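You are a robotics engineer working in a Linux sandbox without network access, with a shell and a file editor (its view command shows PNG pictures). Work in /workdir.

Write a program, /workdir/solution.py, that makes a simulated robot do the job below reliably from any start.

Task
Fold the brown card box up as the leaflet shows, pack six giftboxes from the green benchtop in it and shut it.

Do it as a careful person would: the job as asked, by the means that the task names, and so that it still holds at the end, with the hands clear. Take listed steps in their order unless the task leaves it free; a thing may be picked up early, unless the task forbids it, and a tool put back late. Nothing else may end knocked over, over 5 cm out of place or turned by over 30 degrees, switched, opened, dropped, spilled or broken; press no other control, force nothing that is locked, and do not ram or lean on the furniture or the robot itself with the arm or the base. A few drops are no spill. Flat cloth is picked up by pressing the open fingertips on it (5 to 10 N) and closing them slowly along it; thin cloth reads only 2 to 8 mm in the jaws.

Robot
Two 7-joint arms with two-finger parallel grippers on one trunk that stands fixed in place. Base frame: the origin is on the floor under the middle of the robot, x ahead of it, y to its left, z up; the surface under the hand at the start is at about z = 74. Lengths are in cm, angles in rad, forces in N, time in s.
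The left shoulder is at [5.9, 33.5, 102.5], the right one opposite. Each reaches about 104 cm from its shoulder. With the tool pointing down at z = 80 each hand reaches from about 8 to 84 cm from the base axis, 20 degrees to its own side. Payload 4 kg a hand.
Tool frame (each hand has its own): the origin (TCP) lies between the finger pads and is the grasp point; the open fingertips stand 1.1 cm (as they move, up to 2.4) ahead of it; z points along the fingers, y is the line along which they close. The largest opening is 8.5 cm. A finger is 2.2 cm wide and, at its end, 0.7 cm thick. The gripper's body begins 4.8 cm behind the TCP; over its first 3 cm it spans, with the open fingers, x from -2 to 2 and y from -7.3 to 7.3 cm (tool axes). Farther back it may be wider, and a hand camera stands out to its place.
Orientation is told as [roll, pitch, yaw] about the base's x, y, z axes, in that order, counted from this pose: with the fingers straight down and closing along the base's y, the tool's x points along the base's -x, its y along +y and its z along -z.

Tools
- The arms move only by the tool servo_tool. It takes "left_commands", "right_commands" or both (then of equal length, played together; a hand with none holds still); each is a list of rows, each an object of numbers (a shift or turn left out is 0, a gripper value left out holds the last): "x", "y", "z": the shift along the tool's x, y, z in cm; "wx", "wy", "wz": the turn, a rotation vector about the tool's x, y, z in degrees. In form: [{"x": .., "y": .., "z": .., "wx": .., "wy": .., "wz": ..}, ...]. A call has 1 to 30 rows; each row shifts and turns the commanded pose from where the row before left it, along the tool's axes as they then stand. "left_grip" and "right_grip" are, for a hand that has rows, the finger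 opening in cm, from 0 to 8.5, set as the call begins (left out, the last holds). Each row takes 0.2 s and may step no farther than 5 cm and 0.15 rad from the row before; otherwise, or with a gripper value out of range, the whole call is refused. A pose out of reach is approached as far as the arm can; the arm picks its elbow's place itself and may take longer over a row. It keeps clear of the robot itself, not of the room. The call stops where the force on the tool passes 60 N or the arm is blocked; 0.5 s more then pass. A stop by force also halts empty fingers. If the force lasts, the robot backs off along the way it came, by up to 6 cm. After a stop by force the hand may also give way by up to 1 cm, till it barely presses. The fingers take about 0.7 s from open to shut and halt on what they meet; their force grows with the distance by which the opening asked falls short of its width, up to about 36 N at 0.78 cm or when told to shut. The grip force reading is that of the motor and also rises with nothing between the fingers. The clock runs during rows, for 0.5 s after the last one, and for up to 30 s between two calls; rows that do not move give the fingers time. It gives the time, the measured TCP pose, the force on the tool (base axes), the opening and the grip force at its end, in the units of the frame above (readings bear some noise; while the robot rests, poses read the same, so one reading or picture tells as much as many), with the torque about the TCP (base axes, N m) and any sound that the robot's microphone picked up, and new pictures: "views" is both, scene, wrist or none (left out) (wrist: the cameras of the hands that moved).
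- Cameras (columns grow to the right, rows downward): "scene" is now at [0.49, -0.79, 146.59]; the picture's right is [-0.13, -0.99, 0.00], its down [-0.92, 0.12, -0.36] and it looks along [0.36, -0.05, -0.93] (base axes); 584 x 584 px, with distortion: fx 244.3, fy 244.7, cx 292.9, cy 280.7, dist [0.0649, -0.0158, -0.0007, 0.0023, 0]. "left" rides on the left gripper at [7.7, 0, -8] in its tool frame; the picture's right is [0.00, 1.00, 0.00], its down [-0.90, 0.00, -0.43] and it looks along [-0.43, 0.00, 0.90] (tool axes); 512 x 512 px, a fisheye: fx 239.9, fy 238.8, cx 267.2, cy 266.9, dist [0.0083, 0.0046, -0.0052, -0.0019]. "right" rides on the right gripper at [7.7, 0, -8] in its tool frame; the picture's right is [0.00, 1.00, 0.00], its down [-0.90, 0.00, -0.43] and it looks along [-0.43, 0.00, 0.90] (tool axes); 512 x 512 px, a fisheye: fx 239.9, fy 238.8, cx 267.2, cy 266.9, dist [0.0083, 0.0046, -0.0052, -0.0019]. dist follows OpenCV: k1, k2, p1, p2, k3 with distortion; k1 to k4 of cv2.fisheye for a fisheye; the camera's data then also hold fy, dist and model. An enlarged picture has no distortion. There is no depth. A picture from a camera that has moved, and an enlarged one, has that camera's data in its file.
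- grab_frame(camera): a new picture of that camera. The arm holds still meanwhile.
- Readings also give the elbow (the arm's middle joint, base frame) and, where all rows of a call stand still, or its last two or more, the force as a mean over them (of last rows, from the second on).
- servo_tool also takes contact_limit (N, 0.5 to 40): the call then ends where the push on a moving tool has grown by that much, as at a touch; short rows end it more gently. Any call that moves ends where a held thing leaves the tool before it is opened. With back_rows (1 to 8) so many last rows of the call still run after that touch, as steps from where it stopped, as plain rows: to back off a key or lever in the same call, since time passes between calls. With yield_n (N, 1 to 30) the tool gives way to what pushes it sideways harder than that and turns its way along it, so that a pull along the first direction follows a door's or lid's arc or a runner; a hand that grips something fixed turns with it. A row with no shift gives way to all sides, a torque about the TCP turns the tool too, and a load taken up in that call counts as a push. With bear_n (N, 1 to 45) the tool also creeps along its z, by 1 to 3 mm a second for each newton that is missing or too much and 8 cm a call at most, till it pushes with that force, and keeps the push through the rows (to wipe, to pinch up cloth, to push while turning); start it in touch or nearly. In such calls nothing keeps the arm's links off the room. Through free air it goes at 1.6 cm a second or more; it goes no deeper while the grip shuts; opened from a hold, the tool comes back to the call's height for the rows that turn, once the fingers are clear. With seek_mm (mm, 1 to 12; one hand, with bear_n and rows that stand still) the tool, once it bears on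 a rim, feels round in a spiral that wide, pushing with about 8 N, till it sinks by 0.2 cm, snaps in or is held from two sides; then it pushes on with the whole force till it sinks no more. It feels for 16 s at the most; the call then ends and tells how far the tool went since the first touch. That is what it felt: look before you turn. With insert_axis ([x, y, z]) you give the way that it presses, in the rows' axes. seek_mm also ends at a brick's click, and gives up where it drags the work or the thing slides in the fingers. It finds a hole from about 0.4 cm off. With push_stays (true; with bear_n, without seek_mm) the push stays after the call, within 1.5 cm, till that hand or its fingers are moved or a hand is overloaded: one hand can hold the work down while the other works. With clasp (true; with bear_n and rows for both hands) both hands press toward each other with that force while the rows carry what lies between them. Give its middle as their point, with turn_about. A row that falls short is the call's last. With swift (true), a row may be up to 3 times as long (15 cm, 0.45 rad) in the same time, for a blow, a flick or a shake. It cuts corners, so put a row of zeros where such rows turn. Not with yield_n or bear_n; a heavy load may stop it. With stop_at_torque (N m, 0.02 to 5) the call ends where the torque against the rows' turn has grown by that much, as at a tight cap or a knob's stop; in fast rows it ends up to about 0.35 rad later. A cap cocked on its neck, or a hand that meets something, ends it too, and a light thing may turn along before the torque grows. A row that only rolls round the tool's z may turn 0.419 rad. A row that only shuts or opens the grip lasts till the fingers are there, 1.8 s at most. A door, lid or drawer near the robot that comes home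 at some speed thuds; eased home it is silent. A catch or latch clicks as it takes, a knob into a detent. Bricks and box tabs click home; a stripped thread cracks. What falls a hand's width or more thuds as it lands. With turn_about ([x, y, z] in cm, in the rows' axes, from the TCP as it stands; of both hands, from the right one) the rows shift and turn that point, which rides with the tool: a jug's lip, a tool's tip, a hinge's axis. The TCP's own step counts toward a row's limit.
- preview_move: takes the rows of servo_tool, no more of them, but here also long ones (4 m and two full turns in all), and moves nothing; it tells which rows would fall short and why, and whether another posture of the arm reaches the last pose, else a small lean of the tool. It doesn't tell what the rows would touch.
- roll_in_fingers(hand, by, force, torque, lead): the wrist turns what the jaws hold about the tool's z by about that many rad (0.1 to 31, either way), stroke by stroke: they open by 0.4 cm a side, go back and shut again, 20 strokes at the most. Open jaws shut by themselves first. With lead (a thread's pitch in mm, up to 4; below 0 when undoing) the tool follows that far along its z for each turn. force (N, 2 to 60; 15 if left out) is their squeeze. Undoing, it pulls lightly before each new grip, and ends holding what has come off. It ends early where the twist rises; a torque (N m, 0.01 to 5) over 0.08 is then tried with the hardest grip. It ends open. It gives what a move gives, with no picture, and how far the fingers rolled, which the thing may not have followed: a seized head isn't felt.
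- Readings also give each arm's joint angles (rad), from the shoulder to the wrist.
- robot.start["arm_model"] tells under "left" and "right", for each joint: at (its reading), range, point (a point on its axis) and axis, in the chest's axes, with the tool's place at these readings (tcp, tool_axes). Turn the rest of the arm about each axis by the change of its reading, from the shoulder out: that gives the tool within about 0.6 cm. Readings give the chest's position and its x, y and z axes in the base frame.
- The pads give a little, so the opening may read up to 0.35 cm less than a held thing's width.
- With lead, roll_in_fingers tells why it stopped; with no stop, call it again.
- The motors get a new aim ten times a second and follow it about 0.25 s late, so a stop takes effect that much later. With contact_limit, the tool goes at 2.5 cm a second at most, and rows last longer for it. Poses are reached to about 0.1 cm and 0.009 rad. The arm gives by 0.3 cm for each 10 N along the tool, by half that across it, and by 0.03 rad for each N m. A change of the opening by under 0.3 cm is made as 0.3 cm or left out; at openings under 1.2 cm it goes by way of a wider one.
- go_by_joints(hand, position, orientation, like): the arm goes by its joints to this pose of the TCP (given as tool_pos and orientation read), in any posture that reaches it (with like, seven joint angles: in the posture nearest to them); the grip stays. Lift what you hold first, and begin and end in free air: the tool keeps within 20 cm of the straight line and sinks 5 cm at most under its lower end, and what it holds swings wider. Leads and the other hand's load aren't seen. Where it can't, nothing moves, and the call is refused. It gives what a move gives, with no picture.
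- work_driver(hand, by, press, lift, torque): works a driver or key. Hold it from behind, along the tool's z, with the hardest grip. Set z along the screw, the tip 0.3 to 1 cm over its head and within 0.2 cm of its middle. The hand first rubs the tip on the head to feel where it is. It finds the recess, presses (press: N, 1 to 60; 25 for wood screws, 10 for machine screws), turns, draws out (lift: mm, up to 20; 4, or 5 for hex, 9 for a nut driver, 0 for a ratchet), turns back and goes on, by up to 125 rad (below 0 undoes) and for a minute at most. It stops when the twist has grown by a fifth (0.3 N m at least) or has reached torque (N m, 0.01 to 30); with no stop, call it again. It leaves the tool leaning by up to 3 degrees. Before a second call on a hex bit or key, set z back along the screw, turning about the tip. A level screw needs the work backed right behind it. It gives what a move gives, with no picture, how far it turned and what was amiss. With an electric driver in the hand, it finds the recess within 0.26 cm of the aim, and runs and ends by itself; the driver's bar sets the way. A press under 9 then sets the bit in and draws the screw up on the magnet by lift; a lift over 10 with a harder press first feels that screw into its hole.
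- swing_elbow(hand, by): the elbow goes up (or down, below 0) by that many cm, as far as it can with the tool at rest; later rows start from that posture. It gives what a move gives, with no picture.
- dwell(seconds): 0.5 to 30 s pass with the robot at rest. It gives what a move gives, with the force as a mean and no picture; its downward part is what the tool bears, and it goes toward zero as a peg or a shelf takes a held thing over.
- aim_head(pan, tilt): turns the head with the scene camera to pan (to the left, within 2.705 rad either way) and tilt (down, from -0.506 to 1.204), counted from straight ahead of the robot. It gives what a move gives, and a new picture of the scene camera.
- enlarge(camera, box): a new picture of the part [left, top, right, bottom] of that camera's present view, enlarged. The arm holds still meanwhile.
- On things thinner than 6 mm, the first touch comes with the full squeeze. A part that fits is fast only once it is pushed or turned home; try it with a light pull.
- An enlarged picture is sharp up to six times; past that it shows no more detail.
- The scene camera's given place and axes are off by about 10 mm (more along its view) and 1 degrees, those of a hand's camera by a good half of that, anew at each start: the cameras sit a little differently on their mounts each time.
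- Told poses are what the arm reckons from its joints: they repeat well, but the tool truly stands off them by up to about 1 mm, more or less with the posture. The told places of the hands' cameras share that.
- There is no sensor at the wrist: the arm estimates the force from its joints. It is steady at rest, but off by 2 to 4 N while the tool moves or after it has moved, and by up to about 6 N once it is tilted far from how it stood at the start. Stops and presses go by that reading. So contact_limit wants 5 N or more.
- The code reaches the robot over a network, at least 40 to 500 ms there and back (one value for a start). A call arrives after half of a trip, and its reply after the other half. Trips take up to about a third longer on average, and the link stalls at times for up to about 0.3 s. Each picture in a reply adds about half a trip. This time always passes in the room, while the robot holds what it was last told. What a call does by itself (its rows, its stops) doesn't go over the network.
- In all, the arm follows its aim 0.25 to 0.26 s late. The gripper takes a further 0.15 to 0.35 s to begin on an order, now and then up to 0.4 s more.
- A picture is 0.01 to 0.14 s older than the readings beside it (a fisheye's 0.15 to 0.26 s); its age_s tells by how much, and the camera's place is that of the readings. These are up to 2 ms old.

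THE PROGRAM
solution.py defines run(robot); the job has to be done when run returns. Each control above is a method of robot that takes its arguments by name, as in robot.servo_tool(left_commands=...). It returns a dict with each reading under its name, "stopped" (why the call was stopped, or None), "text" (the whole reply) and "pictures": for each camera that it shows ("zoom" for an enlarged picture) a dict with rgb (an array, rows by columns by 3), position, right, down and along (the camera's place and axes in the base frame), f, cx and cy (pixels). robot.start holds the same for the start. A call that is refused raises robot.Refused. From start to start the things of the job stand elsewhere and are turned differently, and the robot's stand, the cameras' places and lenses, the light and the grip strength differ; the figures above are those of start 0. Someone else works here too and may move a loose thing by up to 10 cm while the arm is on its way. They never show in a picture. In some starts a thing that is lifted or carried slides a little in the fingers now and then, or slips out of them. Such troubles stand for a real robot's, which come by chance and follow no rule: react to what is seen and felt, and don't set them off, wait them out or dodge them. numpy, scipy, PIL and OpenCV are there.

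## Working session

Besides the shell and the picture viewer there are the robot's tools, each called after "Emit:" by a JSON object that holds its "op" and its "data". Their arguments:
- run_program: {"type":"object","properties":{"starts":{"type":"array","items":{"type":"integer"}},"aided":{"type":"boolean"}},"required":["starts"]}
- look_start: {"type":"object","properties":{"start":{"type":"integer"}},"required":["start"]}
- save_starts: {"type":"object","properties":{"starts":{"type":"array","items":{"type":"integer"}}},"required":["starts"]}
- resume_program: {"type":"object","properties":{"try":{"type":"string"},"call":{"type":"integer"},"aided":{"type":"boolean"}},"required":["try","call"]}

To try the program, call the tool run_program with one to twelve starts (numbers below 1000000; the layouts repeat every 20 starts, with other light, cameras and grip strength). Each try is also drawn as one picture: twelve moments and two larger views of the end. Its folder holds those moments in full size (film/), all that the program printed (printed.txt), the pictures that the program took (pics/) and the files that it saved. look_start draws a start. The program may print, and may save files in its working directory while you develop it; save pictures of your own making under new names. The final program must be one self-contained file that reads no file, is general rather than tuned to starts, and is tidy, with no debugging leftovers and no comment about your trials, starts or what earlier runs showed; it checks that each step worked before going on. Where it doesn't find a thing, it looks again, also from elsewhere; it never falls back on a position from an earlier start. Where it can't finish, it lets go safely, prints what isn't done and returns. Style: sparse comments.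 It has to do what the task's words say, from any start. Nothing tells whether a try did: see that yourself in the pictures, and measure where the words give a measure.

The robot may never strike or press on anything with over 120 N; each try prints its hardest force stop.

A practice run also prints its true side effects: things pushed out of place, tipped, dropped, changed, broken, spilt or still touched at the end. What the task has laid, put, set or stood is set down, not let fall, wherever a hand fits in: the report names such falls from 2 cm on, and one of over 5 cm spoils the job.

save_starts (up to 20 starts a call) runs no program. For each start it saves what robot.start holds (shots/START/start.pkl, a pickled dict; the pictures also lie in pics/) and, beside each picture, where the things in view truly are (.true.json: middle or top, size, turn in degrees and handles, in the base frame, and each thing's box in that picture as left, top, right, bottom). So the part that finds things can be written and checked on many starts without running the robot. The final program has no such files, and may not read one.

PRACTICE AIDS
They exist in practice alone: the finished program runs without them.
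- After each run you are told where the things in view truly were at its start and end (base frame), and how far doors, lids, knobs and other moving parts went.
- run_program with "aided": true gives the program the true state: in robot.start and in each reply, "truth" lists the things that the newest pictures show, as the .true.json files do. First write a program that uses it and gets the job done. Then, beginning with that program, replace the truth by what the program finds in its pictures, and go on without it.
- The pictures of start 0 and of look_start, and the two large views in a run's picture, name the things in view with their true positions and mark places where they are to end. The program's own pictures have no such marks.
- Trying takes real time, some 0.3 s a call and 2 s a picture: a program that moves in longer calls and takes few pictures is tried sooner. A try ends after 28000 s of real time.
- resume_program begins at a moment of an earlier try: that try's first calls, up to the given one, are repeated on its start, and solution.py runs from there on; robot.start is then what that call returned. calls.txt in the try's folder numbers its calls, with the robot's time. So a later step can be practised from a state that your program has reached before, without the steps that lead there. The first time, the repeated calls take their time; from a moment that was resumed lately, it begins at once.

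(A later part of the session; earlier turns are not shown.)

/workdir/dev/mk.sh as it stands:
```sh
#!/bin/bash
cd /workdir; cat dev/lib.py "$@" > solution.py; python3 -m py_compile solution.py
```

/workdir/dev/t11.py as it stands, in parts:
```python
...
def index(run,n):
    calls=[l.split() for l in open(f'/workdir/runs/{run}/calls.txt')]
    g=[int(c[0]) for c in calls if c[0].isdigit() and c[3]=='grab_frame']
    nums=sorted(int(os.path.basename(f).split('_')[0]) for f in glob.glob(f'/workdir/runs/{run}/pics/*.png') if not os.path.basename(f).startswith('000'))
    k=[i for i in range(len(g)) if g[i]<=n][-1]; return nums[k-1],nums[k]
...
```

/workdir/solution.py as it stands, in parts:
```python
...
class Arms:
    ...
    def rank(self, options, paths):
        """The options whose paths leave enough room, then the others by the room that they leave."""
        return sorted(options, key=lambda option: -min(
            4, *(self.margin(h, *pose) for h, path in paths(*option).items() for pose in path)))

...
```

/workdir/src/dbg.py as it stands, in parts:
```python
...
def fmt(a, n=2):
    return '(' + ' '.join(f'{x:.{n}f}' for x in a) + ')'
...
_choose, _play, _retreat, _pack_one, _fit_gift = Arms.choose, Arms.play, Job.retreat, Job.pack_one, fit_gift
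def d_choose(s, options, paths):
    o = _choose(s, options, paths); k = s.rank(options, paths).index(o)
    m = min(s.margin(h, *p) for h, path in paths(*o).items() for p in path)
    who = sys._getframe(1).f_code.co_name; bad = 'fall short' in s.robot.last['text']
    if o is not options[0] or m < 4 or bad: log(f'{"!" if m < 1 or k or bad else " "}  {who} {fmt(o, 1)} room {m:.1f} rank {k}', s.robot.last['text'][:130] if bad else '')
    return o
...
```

```bash
cd /workdir; sed -n 361,700p src/c_job.py; cat src/mk.sh; cat dev/logs.sh
```

```text
        if not begin and self.local(self.home)[0] > 10:
            self.lower_tray()  # it has dropped flat again, too near the robot for a fresh hold

        def plan(goal):
            shift = goal + self.local(self.home)[0]
            motion = [(a, shift * min((a - begin) / 50, 1)) for a in np.linspace(begin, top, 22)]
            # The further the hands end up leaning, the further they must keep from whatever stands behind the blank.
            return motion + [(a, motion[-1][1]) for a in np.linspace(top, stay, 13)[1:]], [
                (1, lean, place) for lean in (35, 45, 25, 15) for place in (1, 3)
                if goal + 33.4 * cs(top - lean)[1] < 20]

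        self.tilt(map(plan, (-8, -12, -16, -19, -21)))
        self.box.update({'tilt': 43, 'back wall': 43})

    def lower_tray(self):
        def later(shift, h):
            return {k: [(tip + X * shift, R) for tip, R in path] for k, path in self.shut_reach(h).items()}

        home = self.local(self.home)[0]
        shift, _ = self.arms.rank([(home + s, h) for s in (0, -2, -4, -5.5, -7) for h in BOTH], later)[0]
        motion = [(self.box['tilt'] * (1 - share), shift * min(1.2 * share, 1)) for share in np.linspace(0, 1, 16)]
        self.tilt([(motion, [(1, lean, place) for lean in (25, 35, 15, 5) for place in (1, 3)])])
        self.box['tilt'] = 0

    def flap_crease(self, back, lid=0.0):
        return vec(BASE_U, 0, HALF) + sum(n * vec(cs(a)[0], 0, cs(a)[1]) for n, a in ((WALL, back), (LID, back + lid)))

    def fold_flap(self, bend=100):
        """Pinching the sloping flap with an upright hand bends it; a twist bends it further."""
        arms, crease = self.arms, self.flap_crease(self.box['back wall'], self.box['lid'])
        twist = bend + self.box['back wall'] + self.box['lid'] - 90

        def on(h, side, lean, gap):
            R = rot(Y, -lean) @ aim(0, side * h, 90 * h)
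            return crease + rot(Y, -lean) @ Z * (gap + 1.1 * cs(side)[1]), R

        h, side = arms.choose([(h, side) for side in (0, 10, 18) for h in BOTH],
                              lambda h, side: {h: [on(h, side, 0, 5), on(h, side, twist, 0)]})
        arms.move(-h, [((8, -22 * h, 17), aim(0, -15 * h))])
        tip, R = on(h, side, 0, 5)
        arms.move(h, [(tip + vec(-5, 8 * h, 2), R)] + [(tip, R)] * 3, grip=6, step=2)
        self.glance()
        arms.move(h, [on(h, side, 0, -0.1)], step=1.5)
        for opening, gap in ((3, 0.1), (1.5, 0.4), (0, 0.6)):
            arms.move(h, [on(h, side, 0, gap)] * 3, grip=opening)
        arms.move(h, [on(h, side, a, 0.6) for a in np.r_[np.linspace(0, twist, 12), np.linspace(twist, 8, 10)]])
        arms.move(h, [on(h, side, 8, 0.6)] * 3 + [on(h, side, 8, 6)], grip=3)
        self.box['lid flap'] = 52

    # Packing

    def inside(self, gift):
        return in_tray(self.box, position(gift))

    def others(self, gift):
        return [g for g in self.eyes.gifts if apart(g, gift) > 2]

    def obstacles(self, gift):
        slabs = box_slabs(self.box) + [s for g in self.others(gift) for s in gift_slabs(g)]
        return self.local(np.vstack([s.reshape(-1, 3) for s in slabs]))

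    def plan_grasp(self, gift):
        """The room that the best grasp has, its hand, the slot to go to, and what picks the hand's turn and pitch."""
        u, v, yaw = self.place(gift)
        h, points = 1 if v > 0 else -1, self.obstacles(gift)
        points = points[points[:, 2] > 0.6]
        slot = max(SLOTS[::h], key=lambda s: min(self.clearance(FOOTPRINT + s, self.others(gift)), -0.3))

        def paths(turn, pitch):
            R = rot(Z, turn) @ aim(pitch)
            return {h: [((u, v, z), R) for z in (0.6, 5, 9)] + [((slot[0], v, 5), R), ((*slot, 0.8), aim(pitch))]}

        def free(turn, pitch):
            return min(0.5, *(hand_room(vec(*tip), R, GIFT + 1.1, points) for tip, R in paths(turn, pitch)[h][:4]))

        least = ramp(gift['x'], [45, 70], [-50, -15])  # the wrist's roll ends here
        turns = sorted((t for t in yaw % 90 + vec(-180, -90, 0, 90) if least < (t + self.box['yaw']) * h < 150), key=abs)
        rooms = {(turn, pitch): free(turn, pitch) for pitch in (0, -12, 12, -22, 22) for turn in turns}
        room = max(rooms.values())
        return room, h, slot, partial(self.arms.choose, [o for o in rooms if rooms[o] > room - 0.25], paths)

    def drag(self, h, gift):
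        """Draw a giftbox by its top to where it has more room; one that stands or leans comes to lie flat."""
        arms, points, (u, v, yaw) = self.arms, self.obstacles(gift), self.place(gift)

        def room(shift):
            same_side = in_tray(self.box, position(gift) + arms.axes @ shift) == self.inside(gift)
            return same_side, np.linalg.norm((points - shift)[:, :2] - (u, v), axis=1).min()

        if gift['pitch']:
            shifts = [way * vec(*cs(yaw), 0) for way in (3, -3)]
        else:
            shifts = [far * vec(*cs(a), 0) for far in (1, 2, 3) for a in range(0, 360, 30)]
        shift, rim = max(shifts, key=room), self.local(gift_slabs(gift)[0].reshape(-1, 3))
        top = rim[rim[:, 2] > rim[:, 2].max() - 0.8].mean(0)
        R = aim(0, h * (25 if abs(v) > 14 and u > 4 else 12 if abs(v) < 6 else 0))
        arms.move(h, [((*top[:2], self.headroom()), R), (top + 2 * Z, R), (top + 2 * Z, R)], grip=0)
        with suppress(Blocked):
            arms.move(h, [((*top[:2], 1.2), R)], step=0.2, contact_limit=5)
        self.eyes.forget(gift)
        if self.inside(gift):
            self.hold(-h, -6.8, -7.5 * h, 0, 28, RIM + HALF)
        tip = arms.pose(h)[0] - 0.2 * Z
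        arms.move(h, [(tip, R), (tip + shift, R), (tip + shift, R)], step=0.3)
        arms.move(h, [(tip + shift + 4 * Z, R)], step=1)

    def pack_one(self, gift):
        arms, eyes = self.arms, self.eyes
        room, h, slot, pick = self.plan_grasp(gift)
        if room < 0 or gift['pitch']:
            return self.drag(h, gift)
        turn, pitch = pick()
        (u, v, yaw), held = self.place(gift), aim(pitch)
        R, depth = rot(Z, turn) @ held, 0.5 + 1.1 * abs(cs(pitch)[1])
        arms.move(h, [((u, v, self.headroom()), R)] + [((u, v, 7), R)] * 3, grip=GIFT + 1.1)
        self.glance()
        eyes.forget(gift)
        gift = min(eyes.find_gifts(eyes.shots), key=partial(apart, gift), default=None)
        if gift is None or gift['pitch'] or np.hypot(*np.subtract(self.place(gift)[:2], (u, v))) > 1.5:
            raise Blocked('the giftbox has moved')
        u, v, seen_yaw = self.place(gift)
        R, z = rot(Z, turn + (seen_yaw - yaw + 45) % 90 - 45) @ held, gift['z'] - self.box['z'] + depth
        arms.move(h, [((u, v, 4.5), R)])
        arms.move(h, [((u, v, z), R)], step=0.5, contact_limit=10)
        arms.move(h, [((u, v, z), R)] * 4, grip=GIFT - 0.3)
        if arms.width(h) < GIFT - 0.17:
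            raise Blocked('missed the giftbox')
        eyes.forget(gift)
        try:
            self.carry(h, R, held, slot, depth)
        finally:
            if arms.width(h) > GIFT - 0.17:
                self.set_down(h, depth)

    def carry(self, h, R, held, slot, depth):
        """Take a giftbox round the lid's wing and just over the side, and line it up with its slot."""
        arms, z = self.arms, depth + RIM + 0.65
        u, v, _ = arms.pose(h)[0]
        arms.move(h, [((u, v, z), R)], step=1.2, carrying=True)
        arms.move(h, [((slot[0], v, z), R)] + [((*slot, z), held)] * 3, step=3.5, carrying=True)
        self.eyes.grab()
        self.eyes.track()
        self.set_frame()
        tip, R = arms.pose(h)
        x, y, bottom = arms.origin + arms.axes @ (tip - depth * Z)
        guess = {'x': x, 'y': y, 'z': bottom, 'yaw': np.degrees(np.arctan2(*(arms.axes @ R)[:2, 1] * (-1, 1))), 'pitch': 0.0}
        gift, filled, _ = fit_gift([s for s in self.eyes.shots if s.hand == h], self.box, guess, z=0.2, pitch=4, yaw=1)
        slid = self.place(gift)[0] - tip[0] if filled > 0.4 else 0
        arms.move(h, [((slot[0] - slid, slot[1], z), held)], step=1.5, carrying=True)

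    def set_down(self, h, depth):
        tip, R = self.arms.pose(h, True)
        with suppress(Blocked):
            self.arms.move(h, [((*tip[:2], depth), R)], step=0.4, carrying=True, contact_limit=8)
        tip = self.arms.pose(h)[0] + 0.1 * Z
        self.arms.move(h, [(tip, R)] * 3 + [(tip + 6 * Z, R)], grip=GIFT + 0.6, step=1.5)

    def astray(self):
        """The giftboxes yet to be moved; first those in the tray that are in the way of the lid or of another."""
        def needs_moving(gift):
            rim = self.local(gift_slabs(gift)[0].reshape(-1, 3))
            slots = sum(self.clearance(FOOTPRINT + slot, [gift]) < -0.3 for slot in SLOTS)
            return (np.abs(rim - (0.7, 0, 0)) > (5.9, 9.1, 2.5)).any() or slots > 1 and not all(map(self.inside, gifts))

        gifts = self.eyes.gifts
        return sorted(filter(needs_moving, gifts),
                      key=lambda g: (not self.inside(g), -self.plan_grasp(g)[0], abs(self.place(g)[0] - 3)))

    def pack(self):
        eyes, turns = self.eyes, 0
        for _ in range(5 * GIFTS):
            for u, v in ((-6, 22), (2, 13), (16, 22)):
                if len(eyes.gifts) < GIFTS:
                    eyes.find_gifts(self.view(u, v, self.headroom() + 2, 0, 5, 70))
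                    eyes.slipped |= len(eyes.gifts) < GIFTS
            gifts = self.astray()
            if not gifts:
                break
            try:
                self.pack_one(gifts[turns // 3 % len(gifts)])
            except Blocked:
                eyes.slipped = True
                self.retreat()
            self.look(6)
            turns = turns + 1 if len(self.astray()) >= len(gifts) else 0
        packed = sum(map(self.inside, eyes.gifts))
        if packed < GIFTS:
            raise GiveUp(f'only {packed} giftboxes are in the box')

    # Shutting

    def clamp(self, h, rise, gap=0.0):
        """The open hand with one pad behind the back wall and the other fingertip on the lid."""
        turn = rot(Y, rise + 6.5)
        return vec(BASE_U + HALF + gap, -3 * h, 3.1) + turn @ vec(-4.25, 0, 0.19), turn @ aim(0, 10 * h, 90 * h)

    def shut_reach(self, h, fwd=20):
        return {h: [(vec(23.5, h, 8.3), aim(0, 25 * h)), (vec(20, 0, 12), aim(0, 18 * h)), self.clamp(h, 20, 3)],
                -h: [(vec(-7.8, -1.5 * h, 4), aim(fwd, -12 * h)), (vec(-11, -3 * h, 11), aim(12, -20 * h))]}

    def tuck_flap(self, h, fwd):
        arms, holding, tucking, clamp = self.arms, aim(fwd, -12 * h), aim(12, -20 * h), partial(self.clamp, h)
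        lid, flap = self.box['lid'], min(self.box['lid flap'], 60)
        slope = min(self.box['back wall'] + lid, 140)

        def behind(a):
            back, R = min(a - lid, 90), aim(ramp(a, [60, 100], [0, -5]), 25 * h)
            c, s = cs(max(a, 90) - 90)
            return self.flap_crease(back, a - back) + 1.8 * vec(s, 0, -c) + HALF * vec(c, 0, s) + vec(1.1, h, 0), R

        def on_flap(rise, bend, gap=0.0):
            c, s = cs(rise - bend)
            spot = self.flap_crease(90, 90 - rise) + 1.7 * vec(-c, 0, s) + (HALF + gap) * vec(s, 0, c)
            return spot + tucking[:, 0] * 1.1 - 3 * h * Y

        # One hand holds the tray by its front wall while the other swings the lid over.
        arms.move(-h, [((-7.7, -12 * h, self.headroom()), holding)] + [((-7.7, -1.5 * h, 7), holding)] * 3, grip=0)
        self.glance()
        arms.move(-h, [((-7.7, -1.5 * h, 4.8), holding)])
        arms.move(-h, [((-7.9, -1.5 * h, 3.1), holding)] * 2, step=0.2)
        self.holder = -h
        tip, R = behind(slope)
        arms.move(h, [(tip + vec(1.6, 5 * h, 10), R), (tip + vec(1.6, 0, 6), R), (tip + vec(1.6, 0, -0.3), R)], grip=0)
        arms.move(h, [behind(a) for a in np.linspace(slope, 152, 32)], step=1.2)

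        # The first keeps the lid down by its flap while the other changes its hold.
        self.holder = None
        arms.move(-h, [((-7.9, -1.5 * h, 5), holding), ((-10.8, -3 * h, 6), tucking), ((-11, -3 * h, 11), tucking),
                       (on_flap(28, flap, 1.4), tucking)], step=2)
        arms.move(-h, [(on_flap(28, flap), tucking), (on_flap(19, flap + 5), tucking)], step=0.3)
        tip, R = behind(152)
        over, turn = clamp(20, 3)
        arms.move(h, [(tip + vec(1, 0, 3), R), ((8, h, 14), R), (over + 6 * Z, turn)])
        arms.move(h, [(over + 5 * Z, turn)] * 3 + [clamp(20, 1.2)], grip=8.5, step=1.5)
        arms.move(h, [clamp(20), clamp(17)], step=0.3)

        # The flap is pushed in till it clears the front wall, and led down behind it.
        give = vec(0, 0, 0)
        for rise, bend in ((17, 70), (17, 82), (17, 92), (17, 99), (17, 101), (14.5, 101), (12, 100), (10, 98)):
            tip = on_flap(rise, bend) + give
            arms.play({-h: [(tip, tucking)] * 2, h: [clamp(rise)] * 2}, step=0.3)
            give = tip - arms.pose(-h)[0] + X * (arms.pose(h)[0] - clamp(rise)[0])
        self.box.update({'back wall': 87, 'lid': 93, 'lid flap': 87})
        tip = arms.pose(-h)[0]
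        arms.move(-h, [(tip + vec(-2.5, 0, 0.5), tucking), (tip + vec(-3, 0, 3), tucking)], step=0.3)

    def shut(self):
        arms = self.arms
        h, fwd = arms.choose([(h, fwd) for fwd in (20, 12, 6) for h in BOTH], self.shut_reach)
        clamp = partial(self.clamp, h)
        if self.box['back wall'] + self.box['lid'] < 165:
            self.tuck_flap(h, fwd)
        else:
            tip, R = clamp(12, 1.2)
            arms.move(h, [(tip + 6 * Z, R)] * 3 + [(tip, R)], grip=8.5, step=2)
        arms.move(h, [clamp(rise) for rise in np.linspace(9, -2, 12)] + [clamp(-2)] * 2)
        tip, R = clamp(3, 1)
        arms.move(h, [clamp(3, 0.5), (tip + 6 * Z, R)], step=1)

    # The whole job

    def steps(self):
        """Each step's aim and action, from which u it is checked, the angles to be seen, and how it may spring back."""
        yield 'find the blank', self.survey, 8, {}
        for h in BOTH:
            yield f'fold the {NAME[h]} side up', partial(self.raise_side, h), 6, {NAME[h] + ' side': (79, 100)}
        for h in BOTH:
            ears = {NAME[h] + end: (76, 125) for end in (' front ear', ' back ear')}
            yield f'fold the {NAME[h]} ears in', partial(self.fold_ears, h), 6, ears
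        yield 'fold the front wall up', self.lift_front, 4, {'front wall': (24, 100)}
        yield 'lock the inner wall', self.lock_front, 6, {'front wall': (80, 100)}, [
            {'front wall': 51, 'wall top': 57, 'inner wall': angle} for angle in (54, 9)]
        yield 'fold the back wall', self.raise_back, 16, {'tilt': (25, 62), 'back wall': (25, 62)}
        for h in BOTH:
            yield f'fold the {NAME[h]} wing in', partial(self.raise_wing, h), 16, {NAME[h] + ' lid wing': (84, 115)}
        yield 'set the tray down', self.lower_tray, 12, {'tilt': (-9, 9), 'back wall': (20, 70)}
        yield 'fold the flap in', self.fold_flap, 20, {'back wall': (20, 70), 'lid flap': (38, 85)}
        yield 'pack the giftboxes', self.pack, 10, {'back wall': (20, 70)}
        yield 'shut the lid', self.shut, 4, {'back wall + lid': (175, 190)}, [{'back wall': 55, 'lid': 50, 'lid flap': 42}]

    def amiss(self, u, goal, sprung):
        """Which of the goal's angles is out of its range, if any."""
        self.look(u, [name for names in goal for name in names.split(' + ')], sprung)
        for names, (low, high) in goal.items():
            angle = sum(self.box[name] for name in names.split(' + '))
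            if not low <= angle <= high:
                return f'{names} at {angle:.0f} degrees'

    def ensure(self, action, u, goal, sprung=()):
        for _ in range(TRIES):
            try:
                action()
            except Blocked as error:
                trouble = error
                self.retreat()
                self.amiss(u, goal, sprung)
            else:
                trouble = self.amiss(u, goal, sprung) and self.amiss(u + (6 if u < 10 else -6), goal, sprung)
                if not trouble:
                    return
        raise GiveUp(trouble)


def run(robot):
    job = Job(robot)
    steps = list(job.steps())
    try:
        while steps:
            job.ensure(*steps[0][1:])
            del steps[0]
    except (Blocked, GiveUp, robot.Refused) as trouble:
        with suppress(Blocked, robot.Refused):
            job.retreat()
            job.park(BOTH, 8)
        print(f'Not done ({trouble}):', ', '.join(step[0] for step in steps))
#!/bin/bash
cd /workdir/src; cat a_base.py b_eyes.py c_job.py "$@" > ../solution.py; python3 -m py_compile ../solution.py
#!/bin/bash
# flagged log lines of a run batch
cd /workdir; n=${1:-$(ls -d runs/* | tail -1 | cut -c6-8)}
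for d in runs/${n}_*; do echo "== $d"; grep "^!\|MOVED" $d/log.txt | cut -c1-${2:-170} | tail -${3:-14}; done
```

```bash
cd /workdir; python3 - <<'E'
import re
p='src/dbg.py'; s=open(p).read()
s=s.replace("""    o = _choose(s, options, paths); k = s.rank(options, paths).index(o)""","""    o = _choose(s, options, paths); k = [x is o for x in s.rank(options, paths)].index(True)""")
s=s.replace("""{who} {fmt(o, 1)} room""","""{who} {fmt(o, 1) if who != "plan_tilt" else (round(max((b for a, b in o[0]), key=abs), 1), o[1])} room""")
open(p,'w').write(s)
E
src/mk.sh dbg.py; grep -n "def d_choose" -A7 solution.py; cat dev/dry.py | head -50
```

```text
1358:def d_choose(s, options, paths):
1359-    o = _choose(s, options, paths); k = [x is o for x in s.rank(options, paths)].index(True)
1360-    m = min(s.margin(h, *p) for h, path in paths(*o).items() for p in path)
1361-    who = sys._getframe(1).f_code.co_name; bad = 'fall short' in s.robot.last['text']
1362-    if o is not options[0] or m < 4 or bad: log(f'{"!" if m < 1 or k or bad else " "}  {who} {fmt(o, 1) if who != "plan_tilt" else (round(max((b for a, b in o[0]), key=abs), 1), o[1])} room {m:.1f} rank {k}', s.robot.last['text'][:130] if bad else '')
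1363-    return o
1364-_untwist = Arms.untwist
1365-def d_untwist(s, h):
# dry run with ideal kinematics: least reach margin per step. dry.py known | dry.py N (random layouts)
import sys, pickle
from multiprocessing import Pool
exec(''.join(open(f'/workdir/src/{f}.py').read() for f in ('a_base', 'b_eyes', 'c_job')))
LAYS = pickle.load(open('/workdir/dev/lays.pkl', 'rb'))
REC = {}
def parts(s, h, tip, R):
    p, R = s.to_base(tip, R); wrist = p - 31 * R[:, 2] - s.shoulder[h]; far = np.linalg.norm(wrist); m = s.margin(h, tip, s.axes.T @ R)
    return m, 'n' if abs(m - far + 24.3) < 1e-6 else 'f' if abs(m - 72.5 + far) < 1e-6 else 'b'
def play(s, paths, grip=None, step=4.0, **kw):
    if grip is not None: s.grip.update({h: float(grip) for h in paths})
    f = sys._getframe(1)
    while f.f_code.co_name in ('move', 'press'): f = f.f_back
    for h, path in paths.items():
        poses = s.rows(h, path, step)
        for pose in poses[::2] + poses[-1:]:
            m, k = parts(s, h, *s.from_base(*pose))
            REC[STEP] = min(REC.get(STEP, (99,)), (m, k, f.f_code.co_name + ':' + str(f.f_lineno)))
        s.command[h] = poses[-1]
Arms.play = play; Arms.tool = lambda s, h: s.command[h]; Arms.wait = lambda s, t: None; Arms.untwist = lambda s, h: None
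Arms.width = lambda s, h: 4.16 if abs(s.grip[h] - 3.9) < .01 else max(s.grip[h], 0.3); Arms.in_reach = lambda s, p: True
Arms.press = lambda s, h, spot, R, n: s.move(h, [(vec(*spot) + 4 * Z, R), (vec(*spot), R)], grip=0) or 0.2
Arms.heard = property(lambda s: 'click click', lambda s, v: None)
Job.glance = lambda j: None
def look(j, u, *a): j.holder = None; j.park(BOTH, u)
Job.look = look
Eyes.grab = lambda e: []; Eyes.track = lambda e, *a, **k: True; Eyes.calibrate = lambda e, *a, **k: True
Eyes.find_gifts = lambda e, shots: list(ALL)
def fit_gift(shots, box, gift, **k): return gift, 1, 1
_down = Job.set_down
def set_down(j, h, depth):
    _down(j, h, depth); p = j.arms.command[h][0]
    j.eyes.gifts.append({'x': p[0], 'y': p[1], 'z': 74.25, 'yaw': j.box['yaw'], 'pitch': 0})
Job.set_down = set_down
def drag(j, h, g):
    REC[14] = (-9, 'drag', f'{np.round(j.place(g))} {j.plan_grasp(g)[0]:.1f}'); j.eyes.forget(g); j.eyes.gifts.append({**g, 'x': j.box['x'], 'y': j.box['y'], 'z': 74.25})
Job.drag = drag
def one(L):
    global STEP, ALL
    REC.clear(); j = Job.__new__(Job); a = j.arms = Arms.__new__(Arms); e = j.eyes = Eyes.__new__(Eyes)
    a.command = {h: (vec(48, 20 * h, 100), DOWN) for h in BOTH}; a.grip = {h: 8.5 for h in BOTH}; a.shoulder = {h: vec(5.9, 33.5 * h, 102.5) for h in BOTH}
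    j.box = e.box = {**dict.fromkeys(PANELS, 0.0), 'x': L['x'], 'y': L['y'], 'yaw': L['yaw'], 'z': 74.0}; j.holder = j.home = None; j.set_frame()
    ALL = [{'x': x, 'y': y, 'z': 74.0, 'yaw': t, 'pitch': 0} for x, y, t in L['gifts']]; e.gifts = list(ALL); e.slipped = False; e.shots = []
    for STEP, (name, action, u, *_) in enumerate(j.steps()):
        try: action(); j.look(u)
        except (Blocked, GiveUp) as x: REC[STEP] = (-9, str(x)[:20], '')
        if STEP == 10: j.box['back wall'] = 40
    return dict(REC)
def lay(k):
    r = np.random.RandomState(k); x = r.choice([37, 42, 47, 52]) + r.uniform(-4, 4); y = r.choice([-10, -5, 0, 5, 10]) + r.uniform(-4.5, 4.5); yaw = r.uniform(-28, 28)
```

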